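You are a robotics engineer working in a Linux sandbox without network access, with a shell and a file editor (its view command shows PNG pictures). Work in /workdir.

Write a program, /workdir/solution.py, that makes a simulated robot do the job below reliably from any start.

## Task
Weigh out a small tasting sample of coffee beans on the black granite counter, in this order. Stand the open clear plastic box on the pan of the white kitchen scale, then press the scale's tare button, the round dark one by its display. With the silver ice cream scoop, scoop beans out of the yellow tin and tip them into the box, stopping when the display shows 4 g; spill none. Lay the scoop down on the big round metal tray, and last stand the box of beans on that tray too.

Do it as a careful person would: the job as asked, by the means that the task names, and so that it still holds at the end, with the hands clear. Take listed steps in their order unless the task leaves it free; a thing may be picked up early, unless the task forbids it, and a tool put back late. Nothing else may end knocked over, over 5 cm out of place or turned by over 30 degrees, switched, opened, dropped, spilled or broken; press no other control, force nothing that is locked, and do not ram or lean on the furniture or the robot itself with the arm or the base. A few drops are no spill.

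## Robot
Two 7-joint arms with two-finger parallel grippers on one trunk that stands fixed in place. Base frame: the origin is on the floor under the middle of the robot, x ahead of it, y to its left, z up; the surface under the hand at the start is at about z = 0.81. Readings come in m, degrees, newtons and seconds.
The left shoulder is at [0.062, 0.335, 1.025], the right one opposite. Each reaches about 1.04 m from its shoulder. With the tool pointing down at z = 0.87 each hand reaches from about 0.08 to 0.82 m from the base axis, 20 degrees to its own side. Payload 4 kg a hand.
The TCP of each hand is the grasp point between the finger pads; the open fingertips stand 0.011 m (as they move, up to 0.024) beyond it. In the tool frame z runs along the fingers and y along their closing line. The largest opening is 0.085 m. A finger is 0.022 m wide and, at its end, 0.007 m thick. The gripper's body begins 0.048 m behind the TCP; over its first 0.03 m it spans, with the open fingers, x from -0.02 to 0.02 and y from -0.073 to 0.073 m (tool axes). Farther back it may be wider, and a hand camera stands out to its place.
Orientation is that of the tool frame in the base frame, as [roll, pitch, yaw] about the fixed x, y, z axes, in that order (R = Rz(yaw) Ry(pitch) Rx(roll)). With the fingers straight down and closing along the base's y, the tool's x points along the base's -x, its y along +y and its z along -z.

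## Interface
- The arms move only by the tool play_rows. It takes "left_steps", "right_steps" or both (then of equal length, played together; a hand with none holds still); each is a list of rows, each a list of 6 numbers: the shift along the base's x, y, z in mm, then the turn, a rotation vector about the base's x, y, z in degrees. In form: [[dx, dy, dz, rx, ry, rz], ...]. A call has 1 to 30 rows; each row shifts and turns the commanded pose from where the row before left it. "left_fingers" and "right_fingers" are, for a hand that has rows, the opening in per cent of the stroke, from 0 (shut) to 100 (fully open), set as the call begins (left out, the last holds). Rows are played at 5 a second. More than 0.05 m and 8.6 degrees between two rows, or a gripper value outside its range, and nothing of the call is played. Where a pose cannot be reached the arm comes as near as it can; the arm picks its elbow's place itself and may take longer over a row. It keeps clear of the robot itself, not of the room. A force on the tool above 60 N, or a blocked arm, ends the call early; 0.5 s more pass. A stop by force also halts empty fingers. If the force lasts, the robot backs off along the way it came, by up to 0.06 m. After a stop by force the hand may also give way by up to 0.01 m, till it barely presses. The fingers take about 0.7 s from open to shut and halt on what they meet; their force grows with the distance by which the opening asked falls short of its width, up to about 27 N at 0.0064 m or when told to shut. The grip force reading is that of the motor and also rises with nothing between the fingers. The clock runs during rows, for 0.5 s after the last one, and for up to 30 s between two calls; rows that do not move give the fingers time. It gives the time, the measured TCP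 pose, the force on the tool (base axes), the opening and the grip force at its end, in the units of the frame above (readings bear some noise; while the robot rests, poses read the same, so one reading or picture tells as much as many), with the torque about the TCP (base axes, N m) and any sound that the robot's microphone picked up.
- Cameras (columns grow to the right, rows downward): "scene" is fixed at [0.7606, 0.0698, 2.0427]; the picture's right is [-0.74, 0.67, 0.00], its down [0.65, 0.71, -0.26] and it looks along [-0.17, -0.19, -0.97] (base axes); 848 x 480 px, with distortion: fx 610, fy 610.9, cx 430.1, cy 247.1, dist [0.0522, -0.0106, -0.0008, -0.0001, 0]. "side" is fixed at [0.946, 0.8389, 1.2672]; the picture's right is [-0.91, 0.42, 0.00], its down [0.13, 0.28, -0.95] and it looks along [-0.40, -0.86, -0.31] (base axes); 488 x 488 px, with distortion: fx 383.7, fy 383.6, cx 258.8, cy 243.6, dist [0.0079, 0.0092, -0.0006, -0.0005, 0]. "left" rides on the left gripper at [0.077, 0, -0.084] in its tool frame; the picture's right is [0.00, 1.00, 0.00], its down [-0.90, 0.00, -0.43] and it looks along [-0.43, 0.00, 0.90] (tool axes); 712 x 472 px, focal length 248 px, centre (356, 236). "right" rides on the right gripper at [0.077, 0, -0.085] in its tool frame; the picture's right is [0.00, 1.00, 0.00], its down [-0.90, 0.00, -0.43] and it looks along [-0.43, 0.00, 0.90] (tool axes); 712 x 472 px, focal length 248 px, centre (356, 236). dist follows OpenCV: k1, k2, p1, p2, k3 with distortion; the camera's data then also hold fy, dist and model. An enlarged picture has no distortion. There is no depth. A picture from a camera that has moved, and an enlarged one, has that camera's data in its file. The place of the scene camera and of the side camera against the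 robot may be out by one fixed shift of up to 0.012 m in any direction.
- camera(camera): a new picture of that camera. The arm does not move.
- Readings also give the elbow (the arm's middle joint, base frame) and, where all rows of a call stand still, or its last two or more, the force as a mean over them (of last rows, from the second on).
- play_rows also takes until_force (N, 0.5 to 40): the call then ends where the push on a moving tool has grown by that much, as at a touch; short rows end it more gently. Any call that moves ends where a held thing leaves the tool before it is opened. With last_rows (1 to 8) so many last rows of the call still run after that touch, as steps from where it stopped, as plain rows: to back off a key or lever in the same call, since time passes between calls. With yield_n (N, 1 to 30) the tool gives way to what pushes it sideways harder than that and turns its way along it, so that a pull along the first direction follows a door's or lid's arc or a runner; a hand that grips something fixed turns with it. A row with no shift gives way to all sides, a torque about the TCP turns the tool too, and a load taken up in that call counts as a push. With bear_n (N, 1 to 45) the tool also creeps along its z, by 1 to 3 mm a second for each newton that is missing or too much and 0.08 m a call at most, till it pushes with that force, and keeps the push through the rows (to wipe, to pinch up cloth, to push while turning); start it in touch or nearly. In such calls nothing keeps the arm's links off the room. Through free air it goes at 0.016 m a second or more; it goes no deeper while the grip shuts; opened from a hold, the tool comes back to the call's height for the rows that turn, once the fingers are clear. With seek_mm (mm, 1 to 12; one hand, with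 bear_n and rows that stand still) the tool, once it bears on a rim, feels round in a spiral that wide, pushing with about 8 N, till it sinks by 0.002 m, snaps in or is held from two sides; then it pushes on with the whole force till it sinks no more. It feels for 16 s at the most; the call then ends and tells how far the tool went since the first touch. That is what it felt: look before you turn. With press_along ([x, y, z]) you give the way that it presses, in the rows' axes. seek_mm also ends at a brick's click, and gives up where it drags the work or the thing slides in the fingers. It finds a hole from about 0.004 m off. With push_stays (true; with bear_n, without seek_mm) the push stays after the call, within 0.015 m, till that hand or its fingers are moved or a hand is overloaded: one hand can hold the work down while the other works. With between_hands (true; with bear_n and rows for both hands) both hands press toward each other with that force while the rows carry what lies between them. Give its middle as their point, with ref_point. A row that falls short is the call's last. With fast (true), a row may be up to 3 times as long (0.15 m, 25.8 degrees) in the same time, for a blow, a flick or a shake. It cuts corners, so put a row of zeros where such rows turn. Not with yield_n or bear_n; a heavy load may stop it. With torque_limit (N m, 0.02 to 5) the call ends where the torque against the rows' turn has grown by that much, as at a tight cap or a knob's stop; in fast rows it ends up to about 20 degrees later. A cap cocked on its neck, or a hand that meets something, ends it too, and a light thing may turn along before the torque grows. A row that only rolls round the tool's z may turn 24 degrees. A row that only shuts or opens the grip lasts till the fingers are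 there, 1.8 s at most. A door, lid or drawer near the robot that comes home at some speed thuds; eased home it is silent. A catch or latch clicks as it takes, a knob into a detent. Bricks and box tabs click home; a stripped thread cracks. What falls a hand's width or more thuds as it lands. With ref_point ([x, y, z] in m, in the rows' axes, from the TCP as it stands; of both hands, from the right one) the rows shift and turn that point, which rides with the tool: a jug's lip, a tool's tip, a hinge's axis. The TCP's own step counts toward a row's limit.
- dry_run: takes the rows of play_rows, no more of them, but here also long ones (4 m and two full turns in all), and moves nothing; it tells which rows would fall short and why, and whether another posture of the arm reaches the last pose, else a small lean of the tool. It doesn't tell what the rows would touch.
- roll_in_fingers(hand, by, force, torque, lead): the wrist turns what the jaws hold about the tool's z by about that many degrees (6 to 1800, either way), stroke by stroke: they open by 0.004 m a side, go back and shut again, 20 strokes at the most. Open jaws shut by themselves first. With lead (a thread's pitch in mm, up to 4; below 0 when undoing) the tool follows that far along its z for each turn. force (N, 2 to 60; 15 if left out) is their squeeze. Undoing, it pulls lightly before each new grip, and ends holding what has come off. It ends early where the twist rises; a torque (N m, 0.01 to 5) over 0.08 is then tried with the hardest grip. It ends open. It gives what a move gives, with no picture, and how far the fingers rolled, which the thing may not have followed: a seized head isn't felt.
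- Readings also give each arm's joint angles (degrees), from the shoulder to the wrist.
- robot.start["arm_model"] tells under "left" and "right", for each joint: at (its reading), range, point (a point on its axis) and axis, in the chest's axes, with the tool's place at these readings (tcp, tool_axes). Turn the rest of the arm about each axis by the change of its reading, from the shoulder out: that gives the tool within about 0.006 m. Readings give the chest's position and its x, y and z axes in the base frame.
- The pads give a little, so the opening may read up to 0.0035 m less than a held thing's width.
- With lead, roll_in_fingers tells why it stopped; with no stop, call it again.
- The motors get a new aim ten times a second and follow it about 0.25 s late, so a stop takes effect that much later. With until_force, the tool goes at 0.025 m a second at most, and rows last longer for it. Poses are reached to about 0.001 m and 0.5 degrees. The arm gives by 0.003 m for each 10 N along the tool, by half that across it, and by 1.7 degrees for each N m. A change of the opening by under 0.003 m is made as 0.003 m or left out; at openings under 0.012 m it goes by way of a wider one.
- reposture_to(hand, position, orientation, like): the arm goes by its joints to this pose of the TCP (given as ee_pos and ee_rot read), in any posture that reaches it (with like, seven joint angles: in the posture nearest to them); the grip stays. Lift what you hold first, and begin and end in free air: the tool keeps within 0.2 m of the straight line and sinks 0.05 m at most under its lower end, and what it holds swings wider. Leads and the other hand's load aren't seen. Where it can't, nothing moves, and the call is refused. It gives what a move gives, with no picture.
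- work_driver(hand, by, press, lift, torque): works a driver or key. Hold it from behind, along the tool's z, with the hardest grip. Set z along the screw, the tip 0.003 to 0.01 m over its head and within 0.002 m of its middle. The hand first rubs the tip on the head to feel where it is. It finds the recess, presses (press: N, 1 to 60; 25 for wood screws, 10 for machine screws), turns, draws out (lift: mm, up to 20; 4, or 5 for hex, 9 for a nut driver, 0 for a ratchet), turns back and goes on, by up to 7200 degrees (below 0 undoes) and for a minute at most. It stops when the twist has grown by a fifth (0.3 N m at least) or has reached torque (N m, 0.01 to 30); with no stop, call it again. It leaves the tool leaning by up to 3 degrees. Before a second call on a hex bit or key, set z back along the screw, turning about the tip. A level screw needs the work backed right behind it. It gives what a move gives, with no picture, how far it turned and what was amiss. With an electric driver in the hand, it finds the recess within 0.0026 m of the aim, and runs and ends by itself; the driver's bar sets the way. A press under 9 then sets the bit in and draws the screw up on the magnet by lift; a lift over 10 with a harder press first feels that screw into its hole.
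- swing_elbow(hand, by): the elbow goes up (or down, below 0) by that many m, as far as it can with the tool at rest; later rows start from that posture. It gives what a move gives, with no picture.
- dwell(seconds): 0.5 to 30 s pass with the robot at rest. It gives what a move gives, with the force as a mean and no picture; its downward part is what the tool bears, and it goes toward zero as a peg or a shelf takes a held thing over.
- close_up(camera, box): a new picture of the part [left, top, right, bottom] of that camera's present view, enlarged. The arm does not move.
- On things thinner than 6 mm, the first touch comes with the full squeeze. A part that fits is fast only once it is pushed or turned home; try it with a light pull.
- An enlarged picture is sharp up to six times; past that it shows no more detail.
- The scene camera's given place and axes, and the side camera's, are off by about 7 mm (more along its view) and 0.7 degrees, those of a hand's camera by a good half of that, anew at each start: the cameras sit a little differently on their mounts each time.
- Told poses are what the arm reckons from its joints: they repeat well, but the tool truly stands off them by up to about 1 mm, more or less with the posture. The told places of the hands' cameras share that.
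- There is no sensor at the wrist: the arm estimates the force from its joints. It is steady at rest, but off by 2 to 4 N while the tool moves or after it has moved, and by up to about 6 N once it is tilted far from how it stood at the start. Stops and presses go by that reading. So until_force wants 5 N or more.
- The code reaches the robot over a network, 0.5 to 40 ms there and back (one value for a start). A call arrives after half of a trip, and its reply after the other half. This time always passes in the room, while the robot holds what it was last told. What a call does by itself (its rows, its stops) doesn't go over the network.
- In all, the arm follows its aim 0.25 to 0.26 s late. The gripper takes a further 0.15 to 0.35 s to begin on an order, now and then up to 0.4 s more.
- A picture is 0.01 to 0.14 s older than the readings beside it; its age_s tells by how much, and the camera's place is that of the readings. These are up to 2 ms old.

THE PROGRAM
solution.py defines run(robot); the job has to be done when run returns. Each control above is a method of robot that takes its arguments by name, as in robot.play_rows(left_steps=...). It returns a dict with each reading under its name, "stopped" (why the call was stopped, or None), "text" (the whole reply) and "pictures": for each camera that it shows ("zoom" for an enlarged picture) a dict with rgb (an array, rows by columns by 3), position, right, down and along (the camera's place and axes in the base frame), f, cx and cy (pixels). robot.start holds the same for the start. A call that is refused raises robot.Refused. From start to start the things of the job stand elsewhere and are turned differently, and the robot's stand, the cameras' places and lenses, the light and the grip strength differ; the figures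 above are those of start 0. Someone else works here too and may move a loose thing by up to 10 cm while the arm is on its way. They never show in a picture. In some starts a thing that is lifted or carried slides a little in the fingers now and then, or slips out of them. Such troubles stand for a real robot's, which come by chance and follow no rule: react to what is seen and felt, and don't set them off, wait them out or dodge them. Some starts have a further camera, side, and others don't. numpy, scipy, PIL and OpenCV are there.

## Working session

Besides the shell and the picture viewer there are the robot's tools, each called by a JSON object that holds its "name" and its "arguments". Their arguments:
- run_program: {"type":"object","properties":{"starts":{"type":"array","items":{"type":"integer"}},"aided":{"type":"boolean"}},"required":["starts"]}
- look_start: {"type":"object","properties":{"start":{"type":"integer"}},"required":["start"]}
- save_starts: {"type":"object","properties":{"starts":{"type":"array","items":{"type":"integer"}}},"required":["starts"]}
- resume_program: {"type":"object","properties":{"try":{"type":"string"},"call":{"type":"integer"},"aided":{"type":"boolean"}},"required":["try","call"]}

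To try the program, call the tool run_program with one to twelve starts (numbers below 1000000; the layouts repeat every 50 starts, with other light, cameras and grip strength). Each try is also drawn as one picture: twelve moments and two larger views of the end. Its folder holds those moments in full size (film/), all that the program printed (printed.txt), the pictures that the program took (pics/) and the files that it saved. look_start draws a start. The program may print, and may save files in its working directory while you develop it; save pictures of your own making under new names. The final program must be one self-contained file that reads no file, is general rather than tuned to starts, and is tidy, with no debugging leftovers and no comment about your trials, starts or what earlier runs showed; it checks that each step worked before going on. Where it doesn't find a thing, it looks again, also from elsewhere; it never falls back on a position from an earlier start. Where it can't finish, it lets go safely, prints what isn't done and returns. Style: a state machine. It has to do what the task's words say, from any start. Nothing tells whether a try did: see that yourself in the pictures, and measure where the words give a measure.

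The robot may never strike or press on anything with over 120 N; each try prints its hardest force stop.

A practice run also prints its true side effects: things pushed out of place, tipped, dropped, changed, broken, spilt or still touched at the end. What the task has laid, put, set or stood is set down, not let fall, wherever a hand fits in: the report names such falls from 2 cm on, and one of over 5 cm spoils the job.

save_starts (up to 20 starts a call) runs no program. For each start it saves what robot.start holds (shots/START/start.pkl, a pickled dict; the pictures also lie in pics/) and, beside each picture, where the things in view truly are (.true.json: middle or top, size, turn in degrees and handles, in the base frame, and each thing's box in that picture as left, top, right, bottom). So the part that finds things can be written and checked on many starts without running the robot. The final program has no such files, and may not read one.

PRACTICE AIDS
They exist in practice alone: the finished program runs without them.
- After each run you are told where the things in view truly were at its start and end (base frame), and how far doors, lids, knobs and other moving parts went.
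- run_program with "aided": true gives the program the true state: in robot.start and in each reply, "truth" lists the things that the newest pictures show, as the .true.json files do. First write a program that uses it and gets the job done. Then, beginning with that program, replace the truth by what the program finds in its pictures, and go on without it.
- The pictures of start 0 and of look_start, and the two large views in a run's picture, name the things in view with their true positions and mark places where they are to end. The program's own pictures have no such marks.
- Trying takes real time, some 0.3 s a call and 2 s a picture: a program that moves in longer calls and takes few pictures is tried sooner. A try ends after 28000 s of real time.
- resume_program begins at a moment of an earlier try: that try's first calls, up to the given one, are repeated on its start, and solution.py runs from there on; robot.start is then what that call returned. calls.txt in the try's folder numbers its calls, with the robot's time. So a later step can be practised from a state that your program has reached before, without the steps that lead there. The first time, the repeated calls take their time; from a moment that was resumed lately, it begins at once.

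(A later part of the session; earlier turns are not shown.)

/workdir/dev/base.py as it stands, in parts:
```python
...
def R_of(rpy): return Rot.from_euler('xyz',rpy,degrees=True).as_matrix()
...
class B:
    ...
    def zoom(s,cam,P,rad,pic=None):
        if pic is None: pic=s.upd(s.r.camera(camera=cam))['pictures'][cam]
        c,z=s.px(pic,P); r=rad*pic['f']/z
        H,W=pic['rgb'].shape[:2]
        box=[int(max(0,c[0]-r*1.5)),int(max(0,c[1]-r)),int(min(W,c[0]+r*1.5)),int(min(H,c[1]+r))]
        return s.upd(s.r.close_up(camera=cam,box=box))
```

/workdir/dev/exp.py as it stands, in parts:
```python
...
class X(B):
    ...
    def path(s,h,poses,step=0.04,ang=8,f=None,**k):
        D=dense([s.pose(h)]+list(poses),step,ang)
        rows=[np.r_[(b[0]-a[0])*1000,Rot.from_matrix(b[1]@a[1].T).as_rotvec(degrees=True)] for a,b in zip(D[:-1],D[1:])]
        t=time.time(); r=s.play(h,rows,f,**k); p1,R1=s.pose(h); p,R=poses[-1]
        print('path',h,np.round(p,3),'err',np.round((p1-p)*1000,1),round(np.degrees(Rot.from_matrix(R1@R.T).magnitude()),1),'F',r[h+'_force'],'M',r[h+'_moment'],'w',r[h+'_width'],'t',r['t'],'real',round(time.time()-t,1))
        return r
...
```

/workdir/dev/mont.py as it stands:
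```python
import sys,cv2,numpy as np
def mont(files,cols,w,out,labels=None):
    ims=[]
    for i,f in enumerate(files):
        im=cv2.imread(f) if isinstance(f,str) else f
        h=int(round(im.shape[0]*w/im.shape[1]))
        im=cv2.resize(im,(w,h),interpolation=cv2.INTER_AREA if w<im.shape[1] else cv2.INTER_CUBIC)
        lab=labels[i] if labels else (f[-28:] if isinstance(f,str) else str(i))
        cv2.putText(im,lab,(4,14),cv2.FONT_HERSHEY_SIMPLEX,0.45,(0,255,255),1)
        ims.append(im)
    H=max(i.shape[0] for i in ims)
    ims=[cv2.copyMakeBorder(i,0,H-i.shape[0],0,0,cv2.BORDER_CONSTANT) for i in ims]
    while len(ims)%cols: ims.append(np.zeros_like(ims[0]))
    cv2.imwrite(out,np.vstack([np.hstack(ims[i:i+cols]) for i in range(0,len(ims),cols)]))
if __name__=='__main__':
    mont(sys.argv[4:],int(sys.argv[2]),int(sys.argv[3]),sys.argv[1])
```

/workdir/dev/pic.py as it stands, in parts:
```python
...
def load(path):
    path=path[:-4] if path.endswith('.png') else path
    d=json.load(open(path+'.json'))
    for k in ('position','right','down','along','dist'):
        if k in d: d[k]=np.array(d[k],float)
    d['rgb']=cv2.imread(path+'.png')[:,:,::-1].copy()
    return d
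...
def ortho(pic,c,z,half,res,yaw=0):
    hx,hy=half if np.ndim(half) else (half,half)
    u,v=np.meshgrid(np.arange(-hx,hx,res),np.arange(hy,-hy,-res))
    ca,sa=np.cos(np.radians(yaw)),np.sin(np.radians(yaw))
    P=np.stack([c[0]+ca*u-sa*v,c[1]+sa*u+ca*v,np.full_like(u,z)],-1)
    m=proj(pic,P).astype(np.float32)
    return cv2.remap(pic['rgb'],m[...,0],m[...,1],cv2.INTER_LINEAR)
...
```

View /tmp/m1.png

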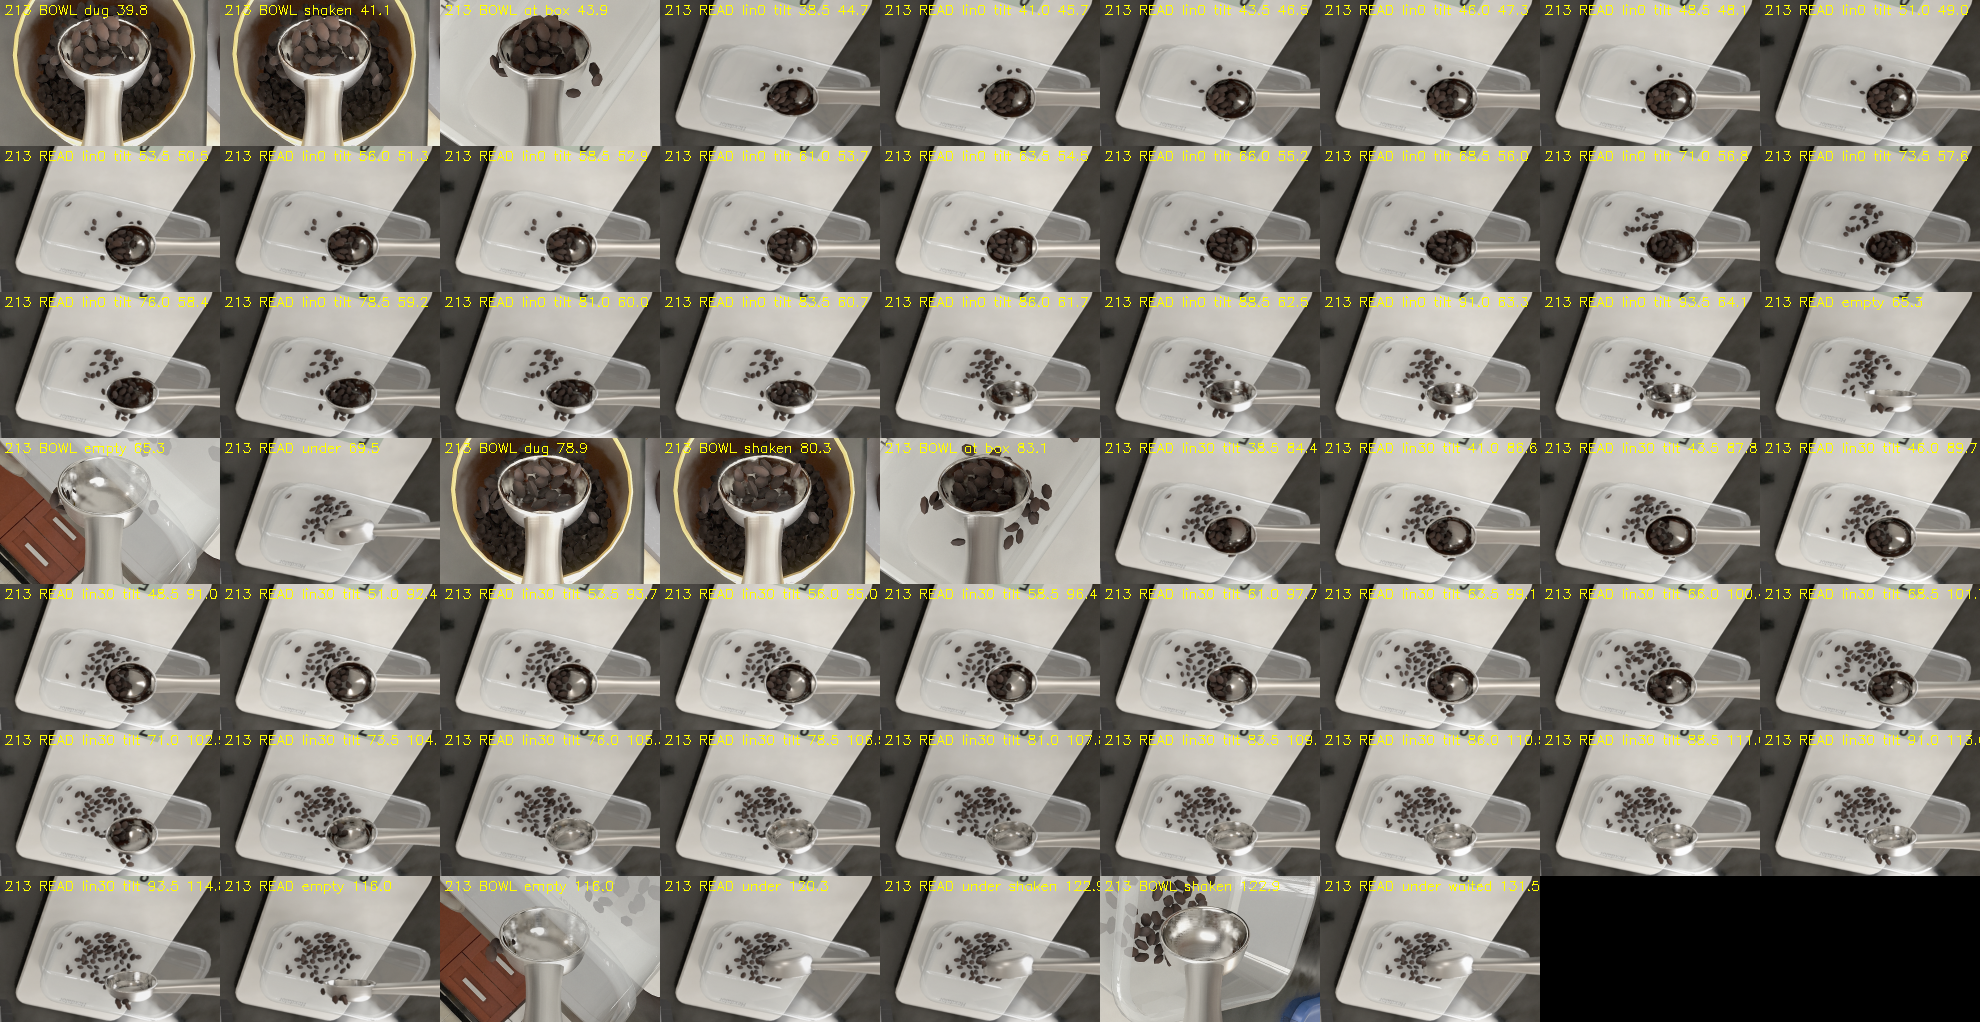

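```bash
cd /workdir; cat > dev/steps.py <<'EOF'
import sys,glob,cv2,numpy as np
sys.path.insert(0,'/workdir/dev')
from mont import mont
d=sys.argv[1]; a,b=int(sys.argv[2]),int(sys.argv[3])
tags=[l.strip() for l in open(d+'/printed.txt') if l.startswith(('READ','BOWL'))]
fs=sorted(glob.glob(d+'/pics/*zoom.png'))
ims=[];labs=[]
for f,t in list(zip(fs[-len(tags):],tags))[a:b]:
    im=(255*(cv2.imread(f)/255.)**0.7).astype(np.uint8)
    if t.startswith('READ'): im=im[140:440,150:600]
    ims.append(im); labs.append(t[5:])
mont(ims,5,390,sys.argv[4],labs)
EOF
python3 dev/steps.py runs/013_start213 2 29 /tmp/m1.png;  python3 dev/steps.py runs/013_start213 31 60 /tmp/m2.png
```

```text
(no output)
```

View /tmp/m1.png

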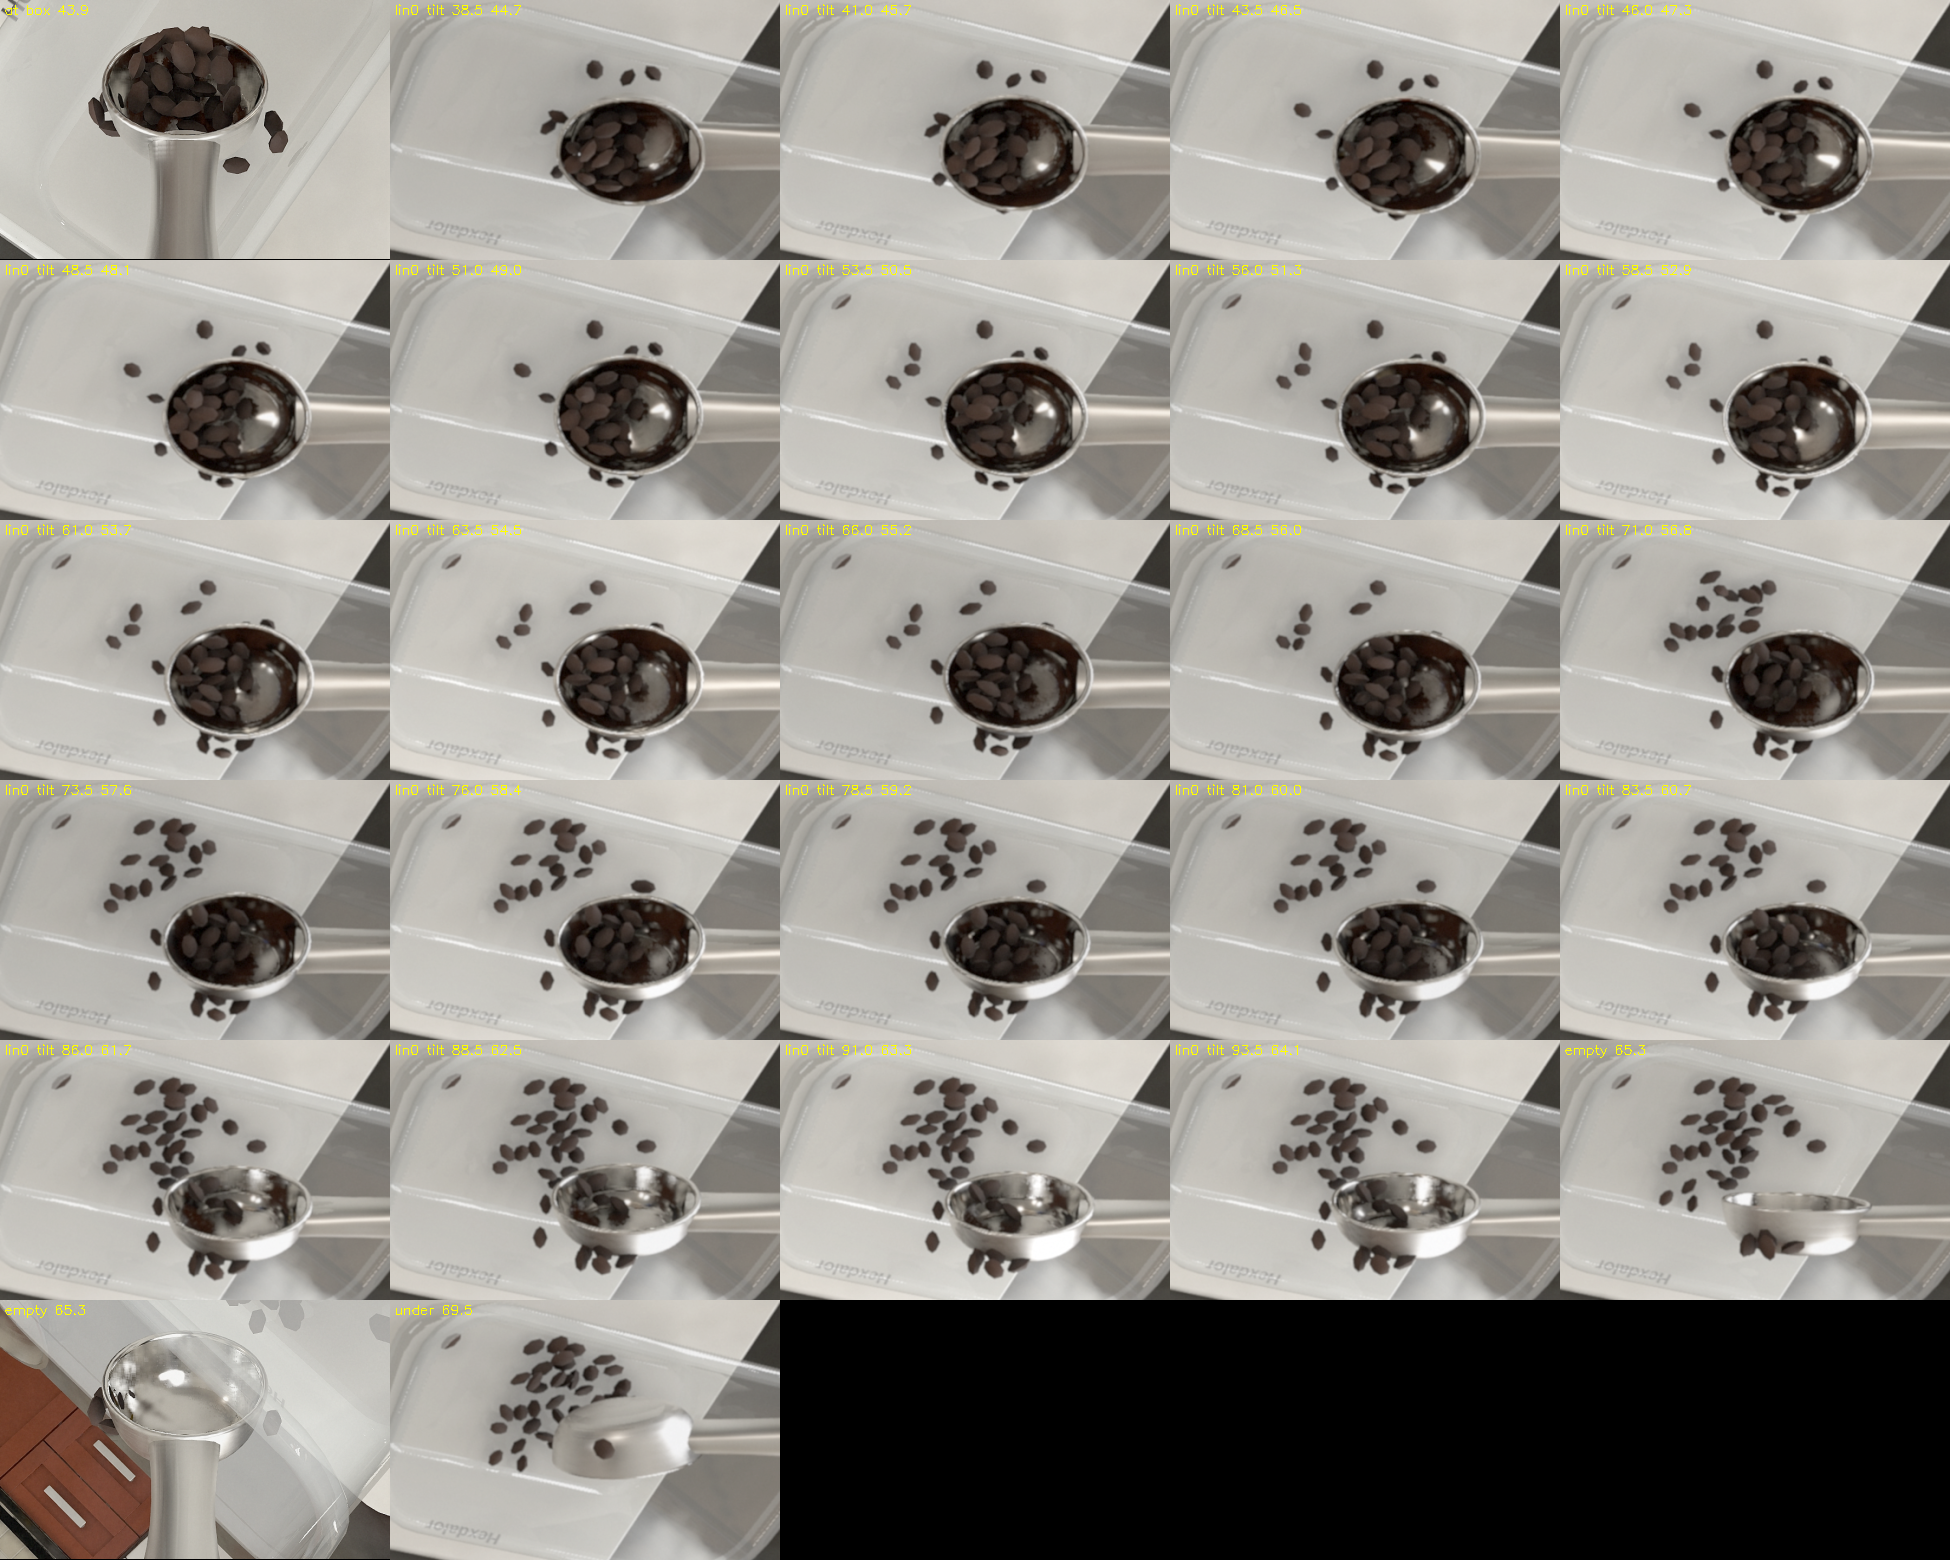

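View /tmp/m2.png

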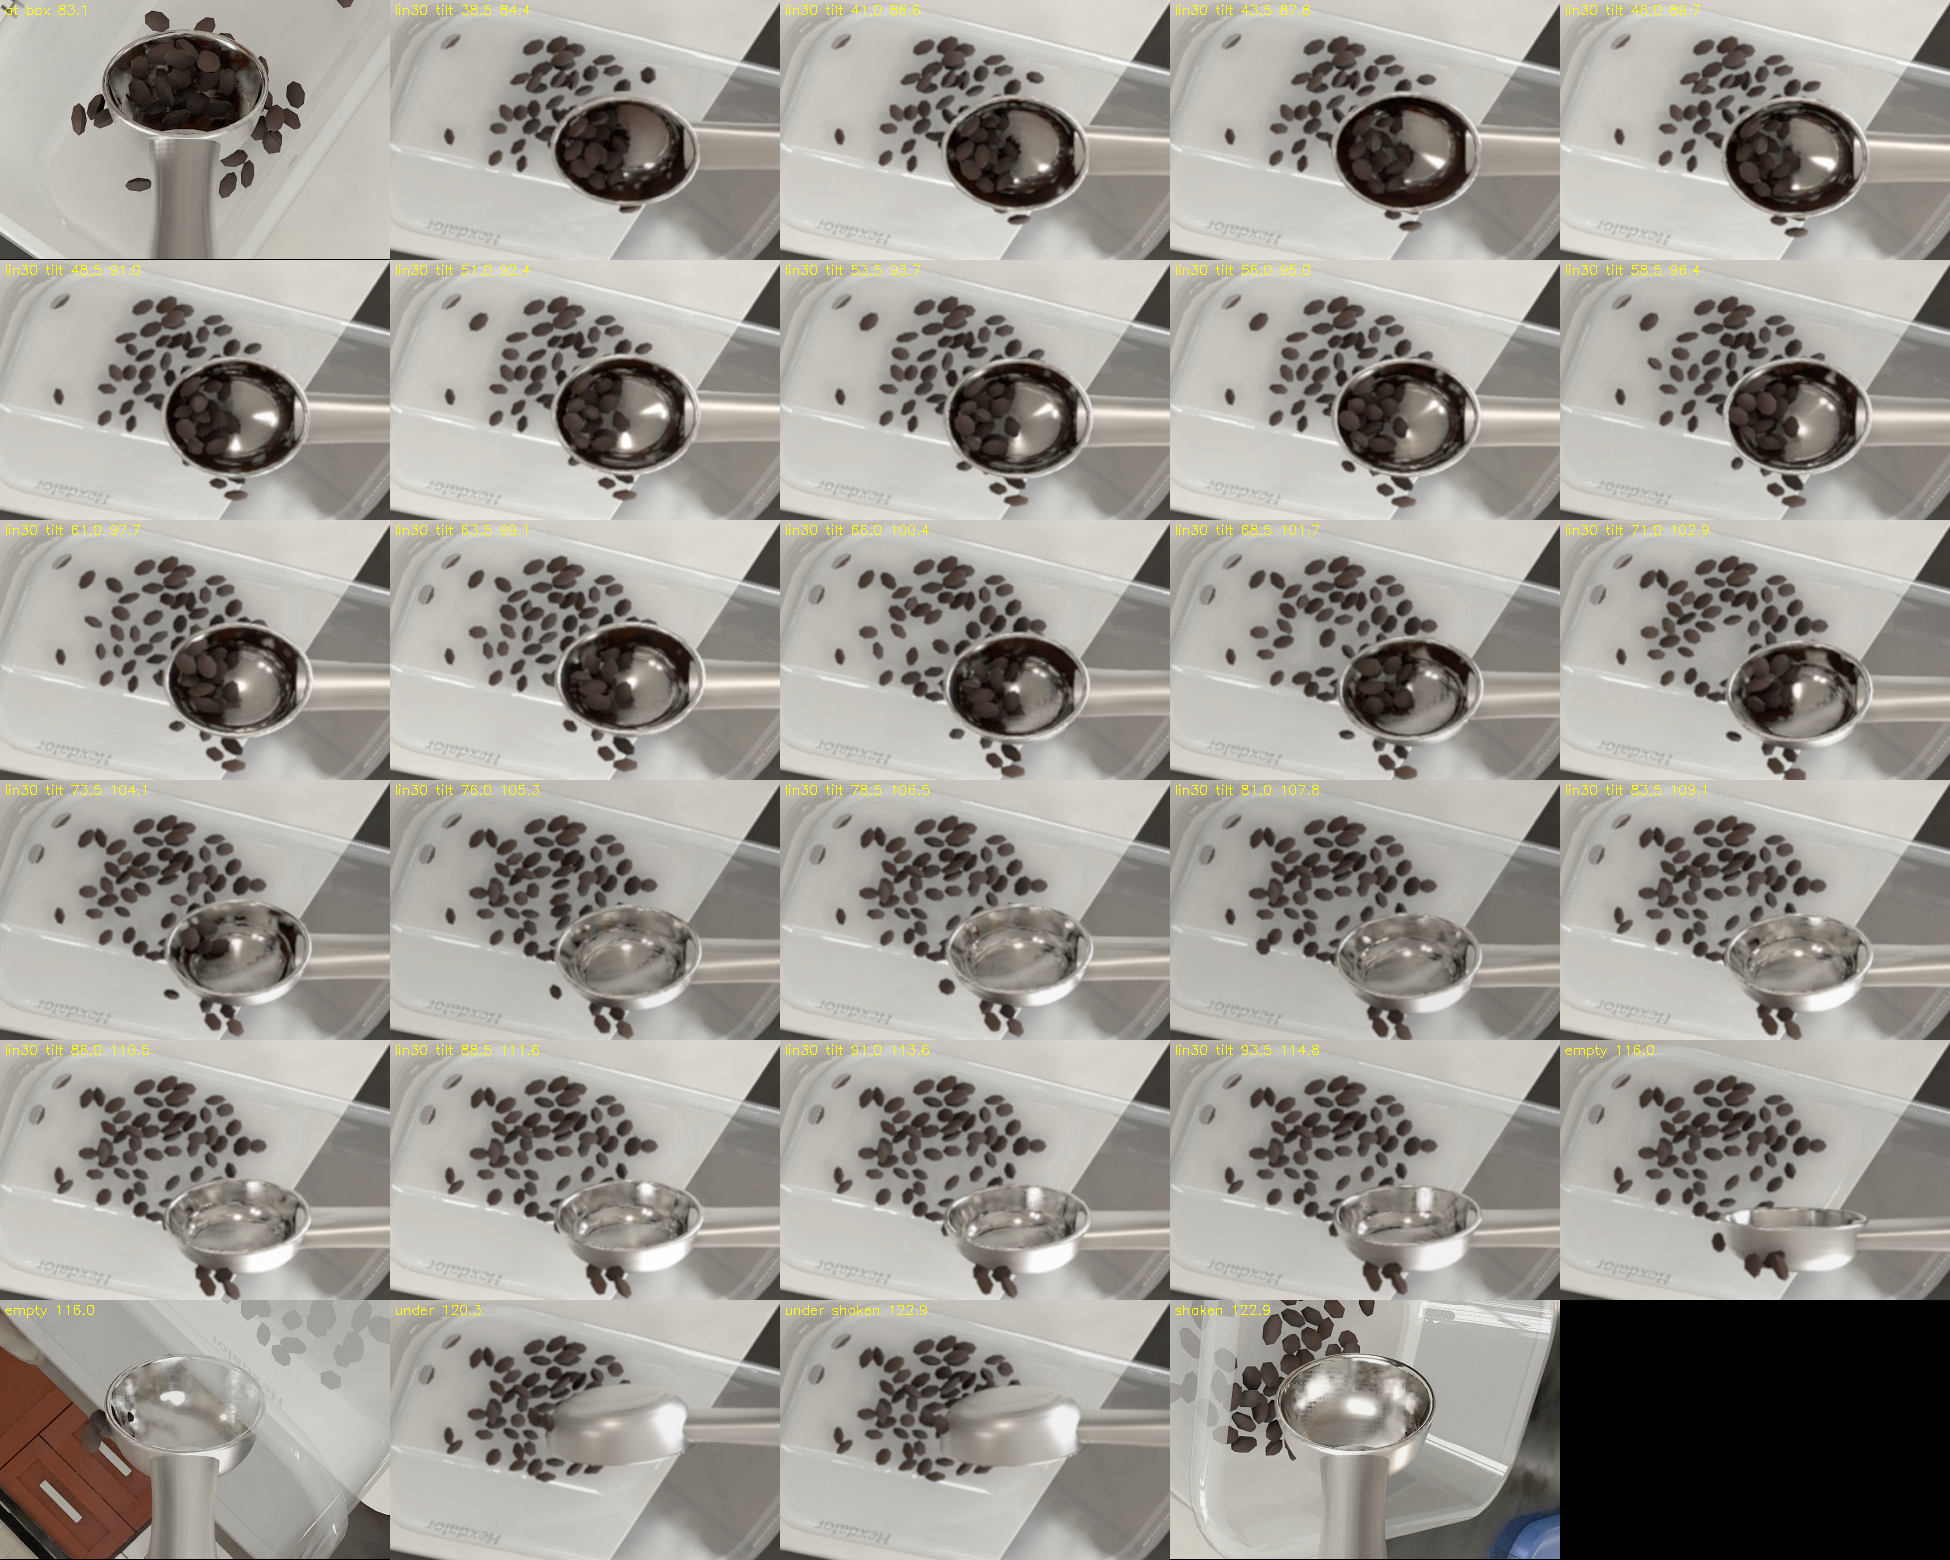

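```bash
cd /workdir; python3 dev/steps.py runs/013_start263 0 30 /tmp/m1.png;  python3 dev/steps.py runs/013_start263 30 60 /tmp/m2.png; ls runs/013_start263/film
```

```text
00_0s.png
01_16s.png
02_29s.png
03_42s.png
04_53s.png
05_64s.png
06_76s.png
07_90s.png
08_101s.png
09_113s.png
10_126s.png
11_137s.png
```

View /tmp/m1.png

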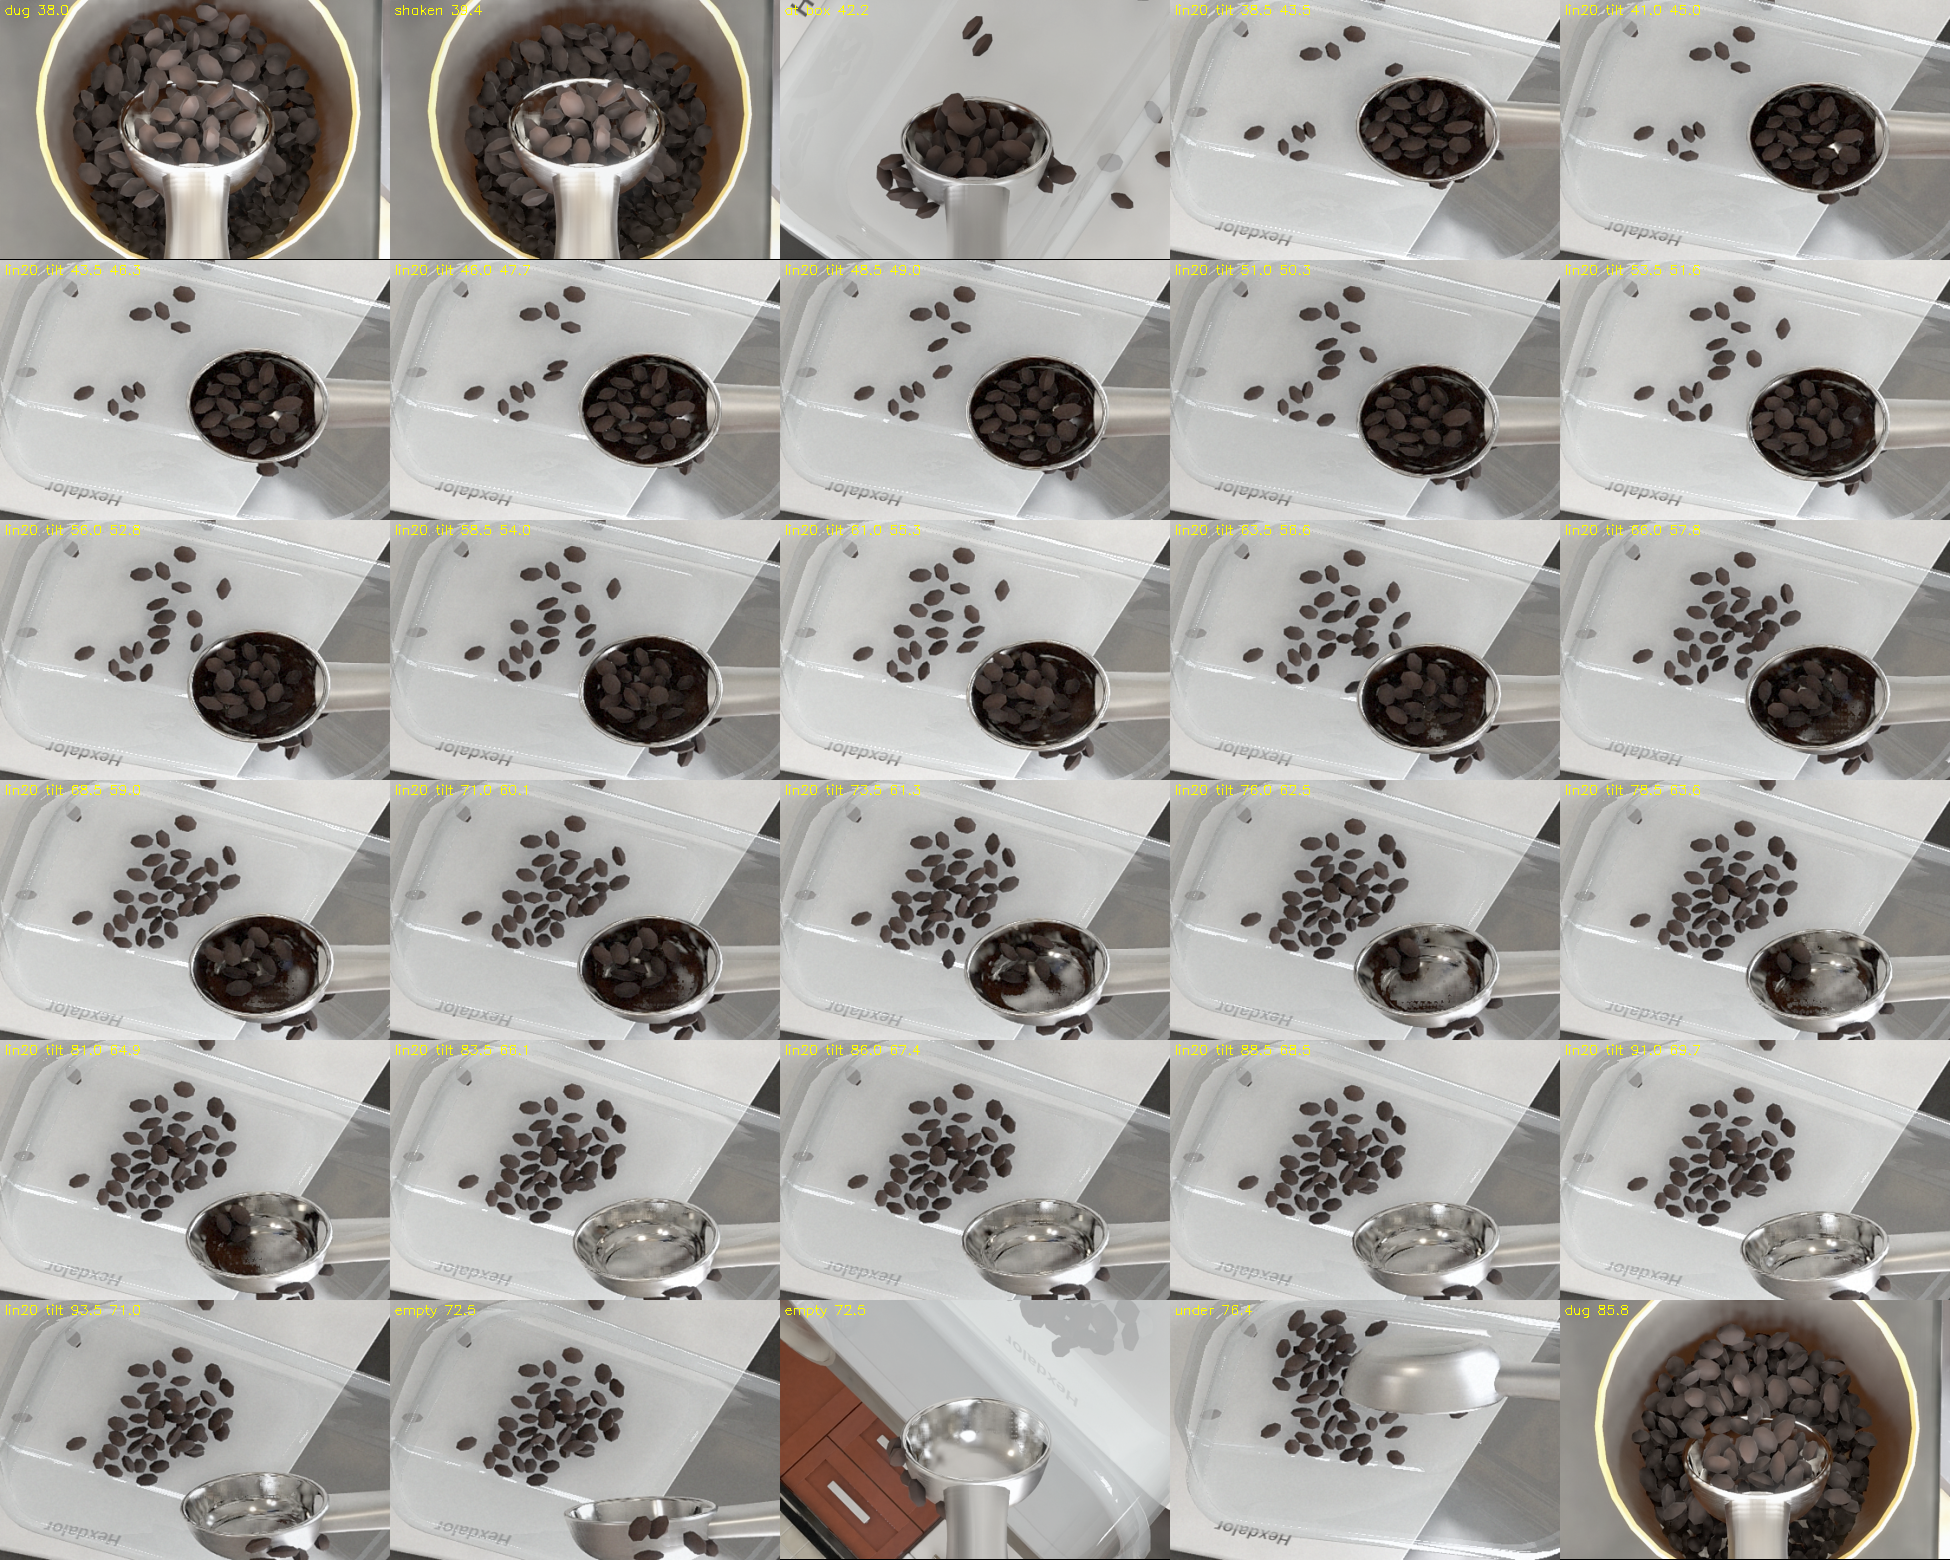

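View /workdir/runs/013_start263/film.png

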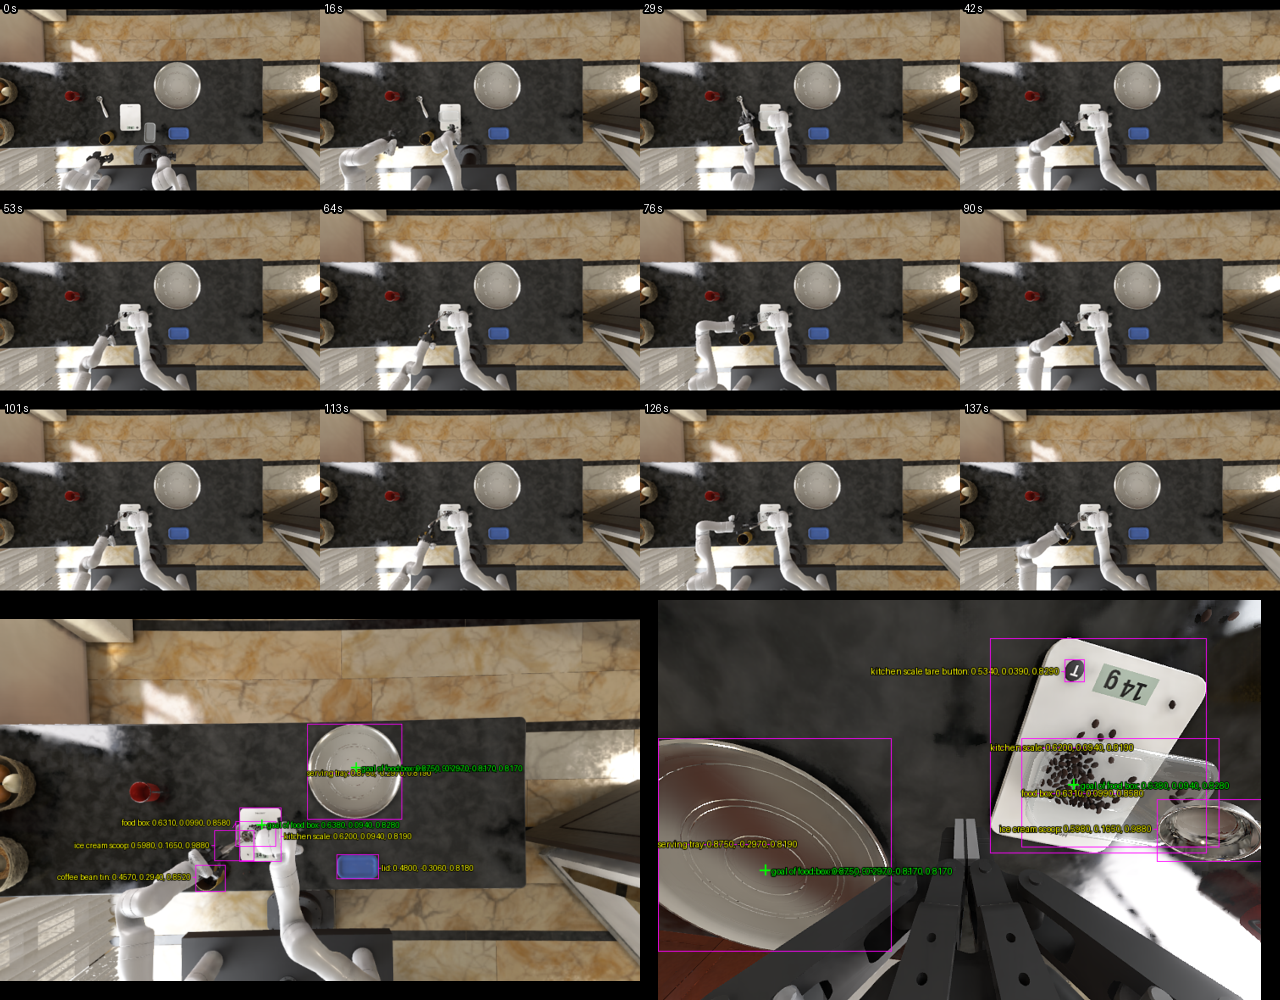

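```bash
cd /workdir; cat > /tmp/o.py <<'EOF'
import sys; sys.path.insert(0,'/workdir/dev')
from pic import *; from mont import mont; from base import *
ims=[]
for s in range(30):
    p=load(f'shots/{s}/pics/000_scene.png')
    ims.append(ortho(p,(0.7,0),0.82,(0.9,0.5),0.004,yaw=-90))
mont(ims,4,450,'/tmp/m1.png')
ims=[]
for s in range(12):
    st=pickle.load(open(f'shots/{s}/start.pkl','rb'))
    for h in ('left','right'):
        p=st['pictures'][h]; R=R_of(st[h+'_ee_rot'])
        print(s,h,np.round(R.T@(np.array(p['position'])-st[h+'_ee_pos']),4),np.round(R.T@p['along'],3),np.round(R.T@p['right'],3),p['f'],p['cx'],p['cy'],p.get('dist'),st[h+'_width'],st[h+'_joint angles'])
    ims.append(st['pictures']['left']['rgb'][260:472,150:560,::-1].copy())
mont(ims,3,640,'/tmp/m2.png')
EOF
python3 /tmp/o.py
```

```text
0 left [ 0.0767 -0.0014 -0.0846] [-0.429  0.001  0.903] [-0.001  1.    -0.001] 248.4 356.0 236.0 None 0.0851 [18.2, 22.9, -22.5, 72.3, 8.6, 86.3, 140.4]
0 right [ 0.0771  0.001  -0.0851] [-0.429  0.002  0.903] [ 0.001  1.    -0.002] 248.4 356.0 236.0 None 0.0851 [120.6, -32.5, 83.2, 88.5, 32.4, 94.8, 144.4]
1 left [ 0.0754 -0.0006 -0.0845] [-0.429  0.002  0.903] [ 0.002  1.    -0.001] 248.4 356.0 236.0 None 0.0853 [-12.1, 12.7, -41.8, 81.6, 8.4, 88.8, 150.8]
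1 right [ 0.0778  0.0003 -0.0851] [-0.428  0.001  0.904] [ 0.001  1.    -0.001] 248.4 356.0 236.0 None 0.0853 [10.8, 19.8, -27.8, 71.7, 9.1, 90.6, 142.9]
2 left [ 0.0778 -0.     -0.0849] [-0.43   0.001  0.903] [ 0.     1.    -0.001] 248.4 356.0 236.0 None 0.0852 [-23.2, 21.4, -48.1, 81.0, 15.8, 84.5, 155.7]
2 right [ 0.0758 -0.0001 -0.0851] [-0.43   0.     0.903] [-0.  1. -0.] 248.4 356.0 236.0 None 0.0852 [-12.7, 19.2, -50.4, 86.9, 14.8, 80.9, 141.5]
3 left [ 0.0755  0.0002 -0.084 ] [-0.431 -0.001  0.902] [0.    1.    0.002] 248.4 356.0 236.0 None 0.0853 [0.5, 19.3, -36.9, 83.6, 11.7, 80.8, 142.3]
3 right [ 0.0776 -0.0002 -0.0849] [-0.432  0.     0.902] [ 0.  1. -0.] 248.4 356.0 236.0 None 0.0853 [-14.9, 16.6, -51.2, 78.9, 12.7, 90.4, 145.0]
4 left [ 0.0759 -0.0006 -0.0847] [-0.43  -0.002  0.903] [-0.002  1.     0.001] 248.4 356.0 236.0 None 0.0851 [126.7, -38.6, 62.7, 90.5, 35.2, 106.2, 121.0]
4 right [ 0.0775  0.0003 -0.085 ] [-0.43  -0.001  0.903] [-0.001  1.     0.001] 248.4 356.0 236.0 None 0.0851 [14.1, 20.0, -24.4, 68.9, 8.1, 92.7, 143.3]
5 left [ 0.078   0.0002 -0.0851] [-0.431 -0.001  0.902] [-0.002  1.    -0.   ] 248.4 356.0 236.0 None 0.0853 [-7.7, 19.5, -26.2, 84.9, 8.7, 77.7, 161.0]
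5 right [ 0.0762 -0.0004 -0.085 ] [-0.43   0.     0.903] [-0.001  1.    -0.   ] 248.4 356.0 236.0 None 0.0853 [3.2, 19.2, -34.9, 78.3, 10.9, 85.9, 142.5]
6 left [ 0.0757 -0.0009 -0.0846] [-0.43   0.001  0.903] [-0.     1.    -0.001] 248.4 356.0 236.0 None 0.0851 [35.1, 29.5, -7.4, 47.0, 3.7, 103.6, 139.3]
6 right [ 0.0776  0.0005 -0.0852] [-0.43   0.001  0.903] [ 0.001  1.    -0.   ] 248.4 356.0 236.0 None 0.0851 [112.6, -35.6, 75.0, 92.3, 34.3, 96.5, 143.7]
7 left [ 0.0773 -0.0009 -0.0847] [-0.43   0.001  0.903] [ 0.002  1.    -0.001] 248.4 356.0 236.0 None 0.0851 [0.6, 15.9, -34.0, 73.0, 8.8, 93.6, 147.0]
7 right [ 0.0768  0.0007 -0.0846] [-0.429  0.001  0.903] [ 0.001  1.    -0.   ] 248.4 356.0 236.0 None 0.0851 [14.2, 7.1, -23.5, 80.8, 2.7, 92.8, 142.7]
8 left [ 0.0764 -0.0009 -0.0847] [-0.431 -0.     0.902] [0.    1.    0.001] 248.4 356.0 236.0 None 0.0853 [17.2, 35.3, -24.2, 55.6, 13.7, 91.5, 143.0]
8 right [ 0.0774  0.0012 -0.085 ] [-0.431  0.     0.902] [0.002 1.    0.   ] 248.4 356.0 236.0 None 0.0853 [118.9, -27.3, 71.1, 87.5, 26.2, 100.7, 135.2]
9 left [ 0.078   0.0002 -0.0848] [-0.43  -0.002  0.903] [-0.     1.     0.002] 248.4 356.0 236.0 None 0.085 [-1.1, 6.9, -21.1, 79.5, 2.5, 94.0, 160.3]
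9 right [ 0.076  -0.0001 -0.0849] [-0.43  -0.001  0.903] [-0.     1.     0.001] 248.4 356.0 236.0 None 0.085 [39.6, 10.8, 1.4, 76.8, -0.3, 92.4, 141.8]
10 left [ 0.0784 -0.0009 -0.0841] [-0.429  0.001  0.903] [ 0.001  1.    -0.001] 248.4 356.0 236.0 None 0.0853 [-29.3, 32.6, -70.5, 81.5, 30.6, 86.9, 140.3]
10 right [ 0.0764  0.0005 -0.085 ] [-0.429 -0.001  0.903] [0.    1.    0.001] 248.4 356.0 236.0 None 0.0853 [-36.7, 25.2, -84.0, 85.1, 25.2, 91.7, 134.2]
11 left [ 0.0767  0.0012 -0.0848] [-0.431 -0.     0.902] [0.001 1.    0.001] 248.4 356.0 236.0 None 0.0851 [9.3, 20.3, -28.5, 79.9, 9.6, 82.2, 142.4]
11 right [ 0.0772 -0.0012 -0.0851] [-0.431 -0.001  0.902] [0.001 1.    0.001] 248.4 356.0 236.0 None 0.0851 [-27.2, 19.5, -67.7, 81.7, 18.0, 90.5, 140.9]
```

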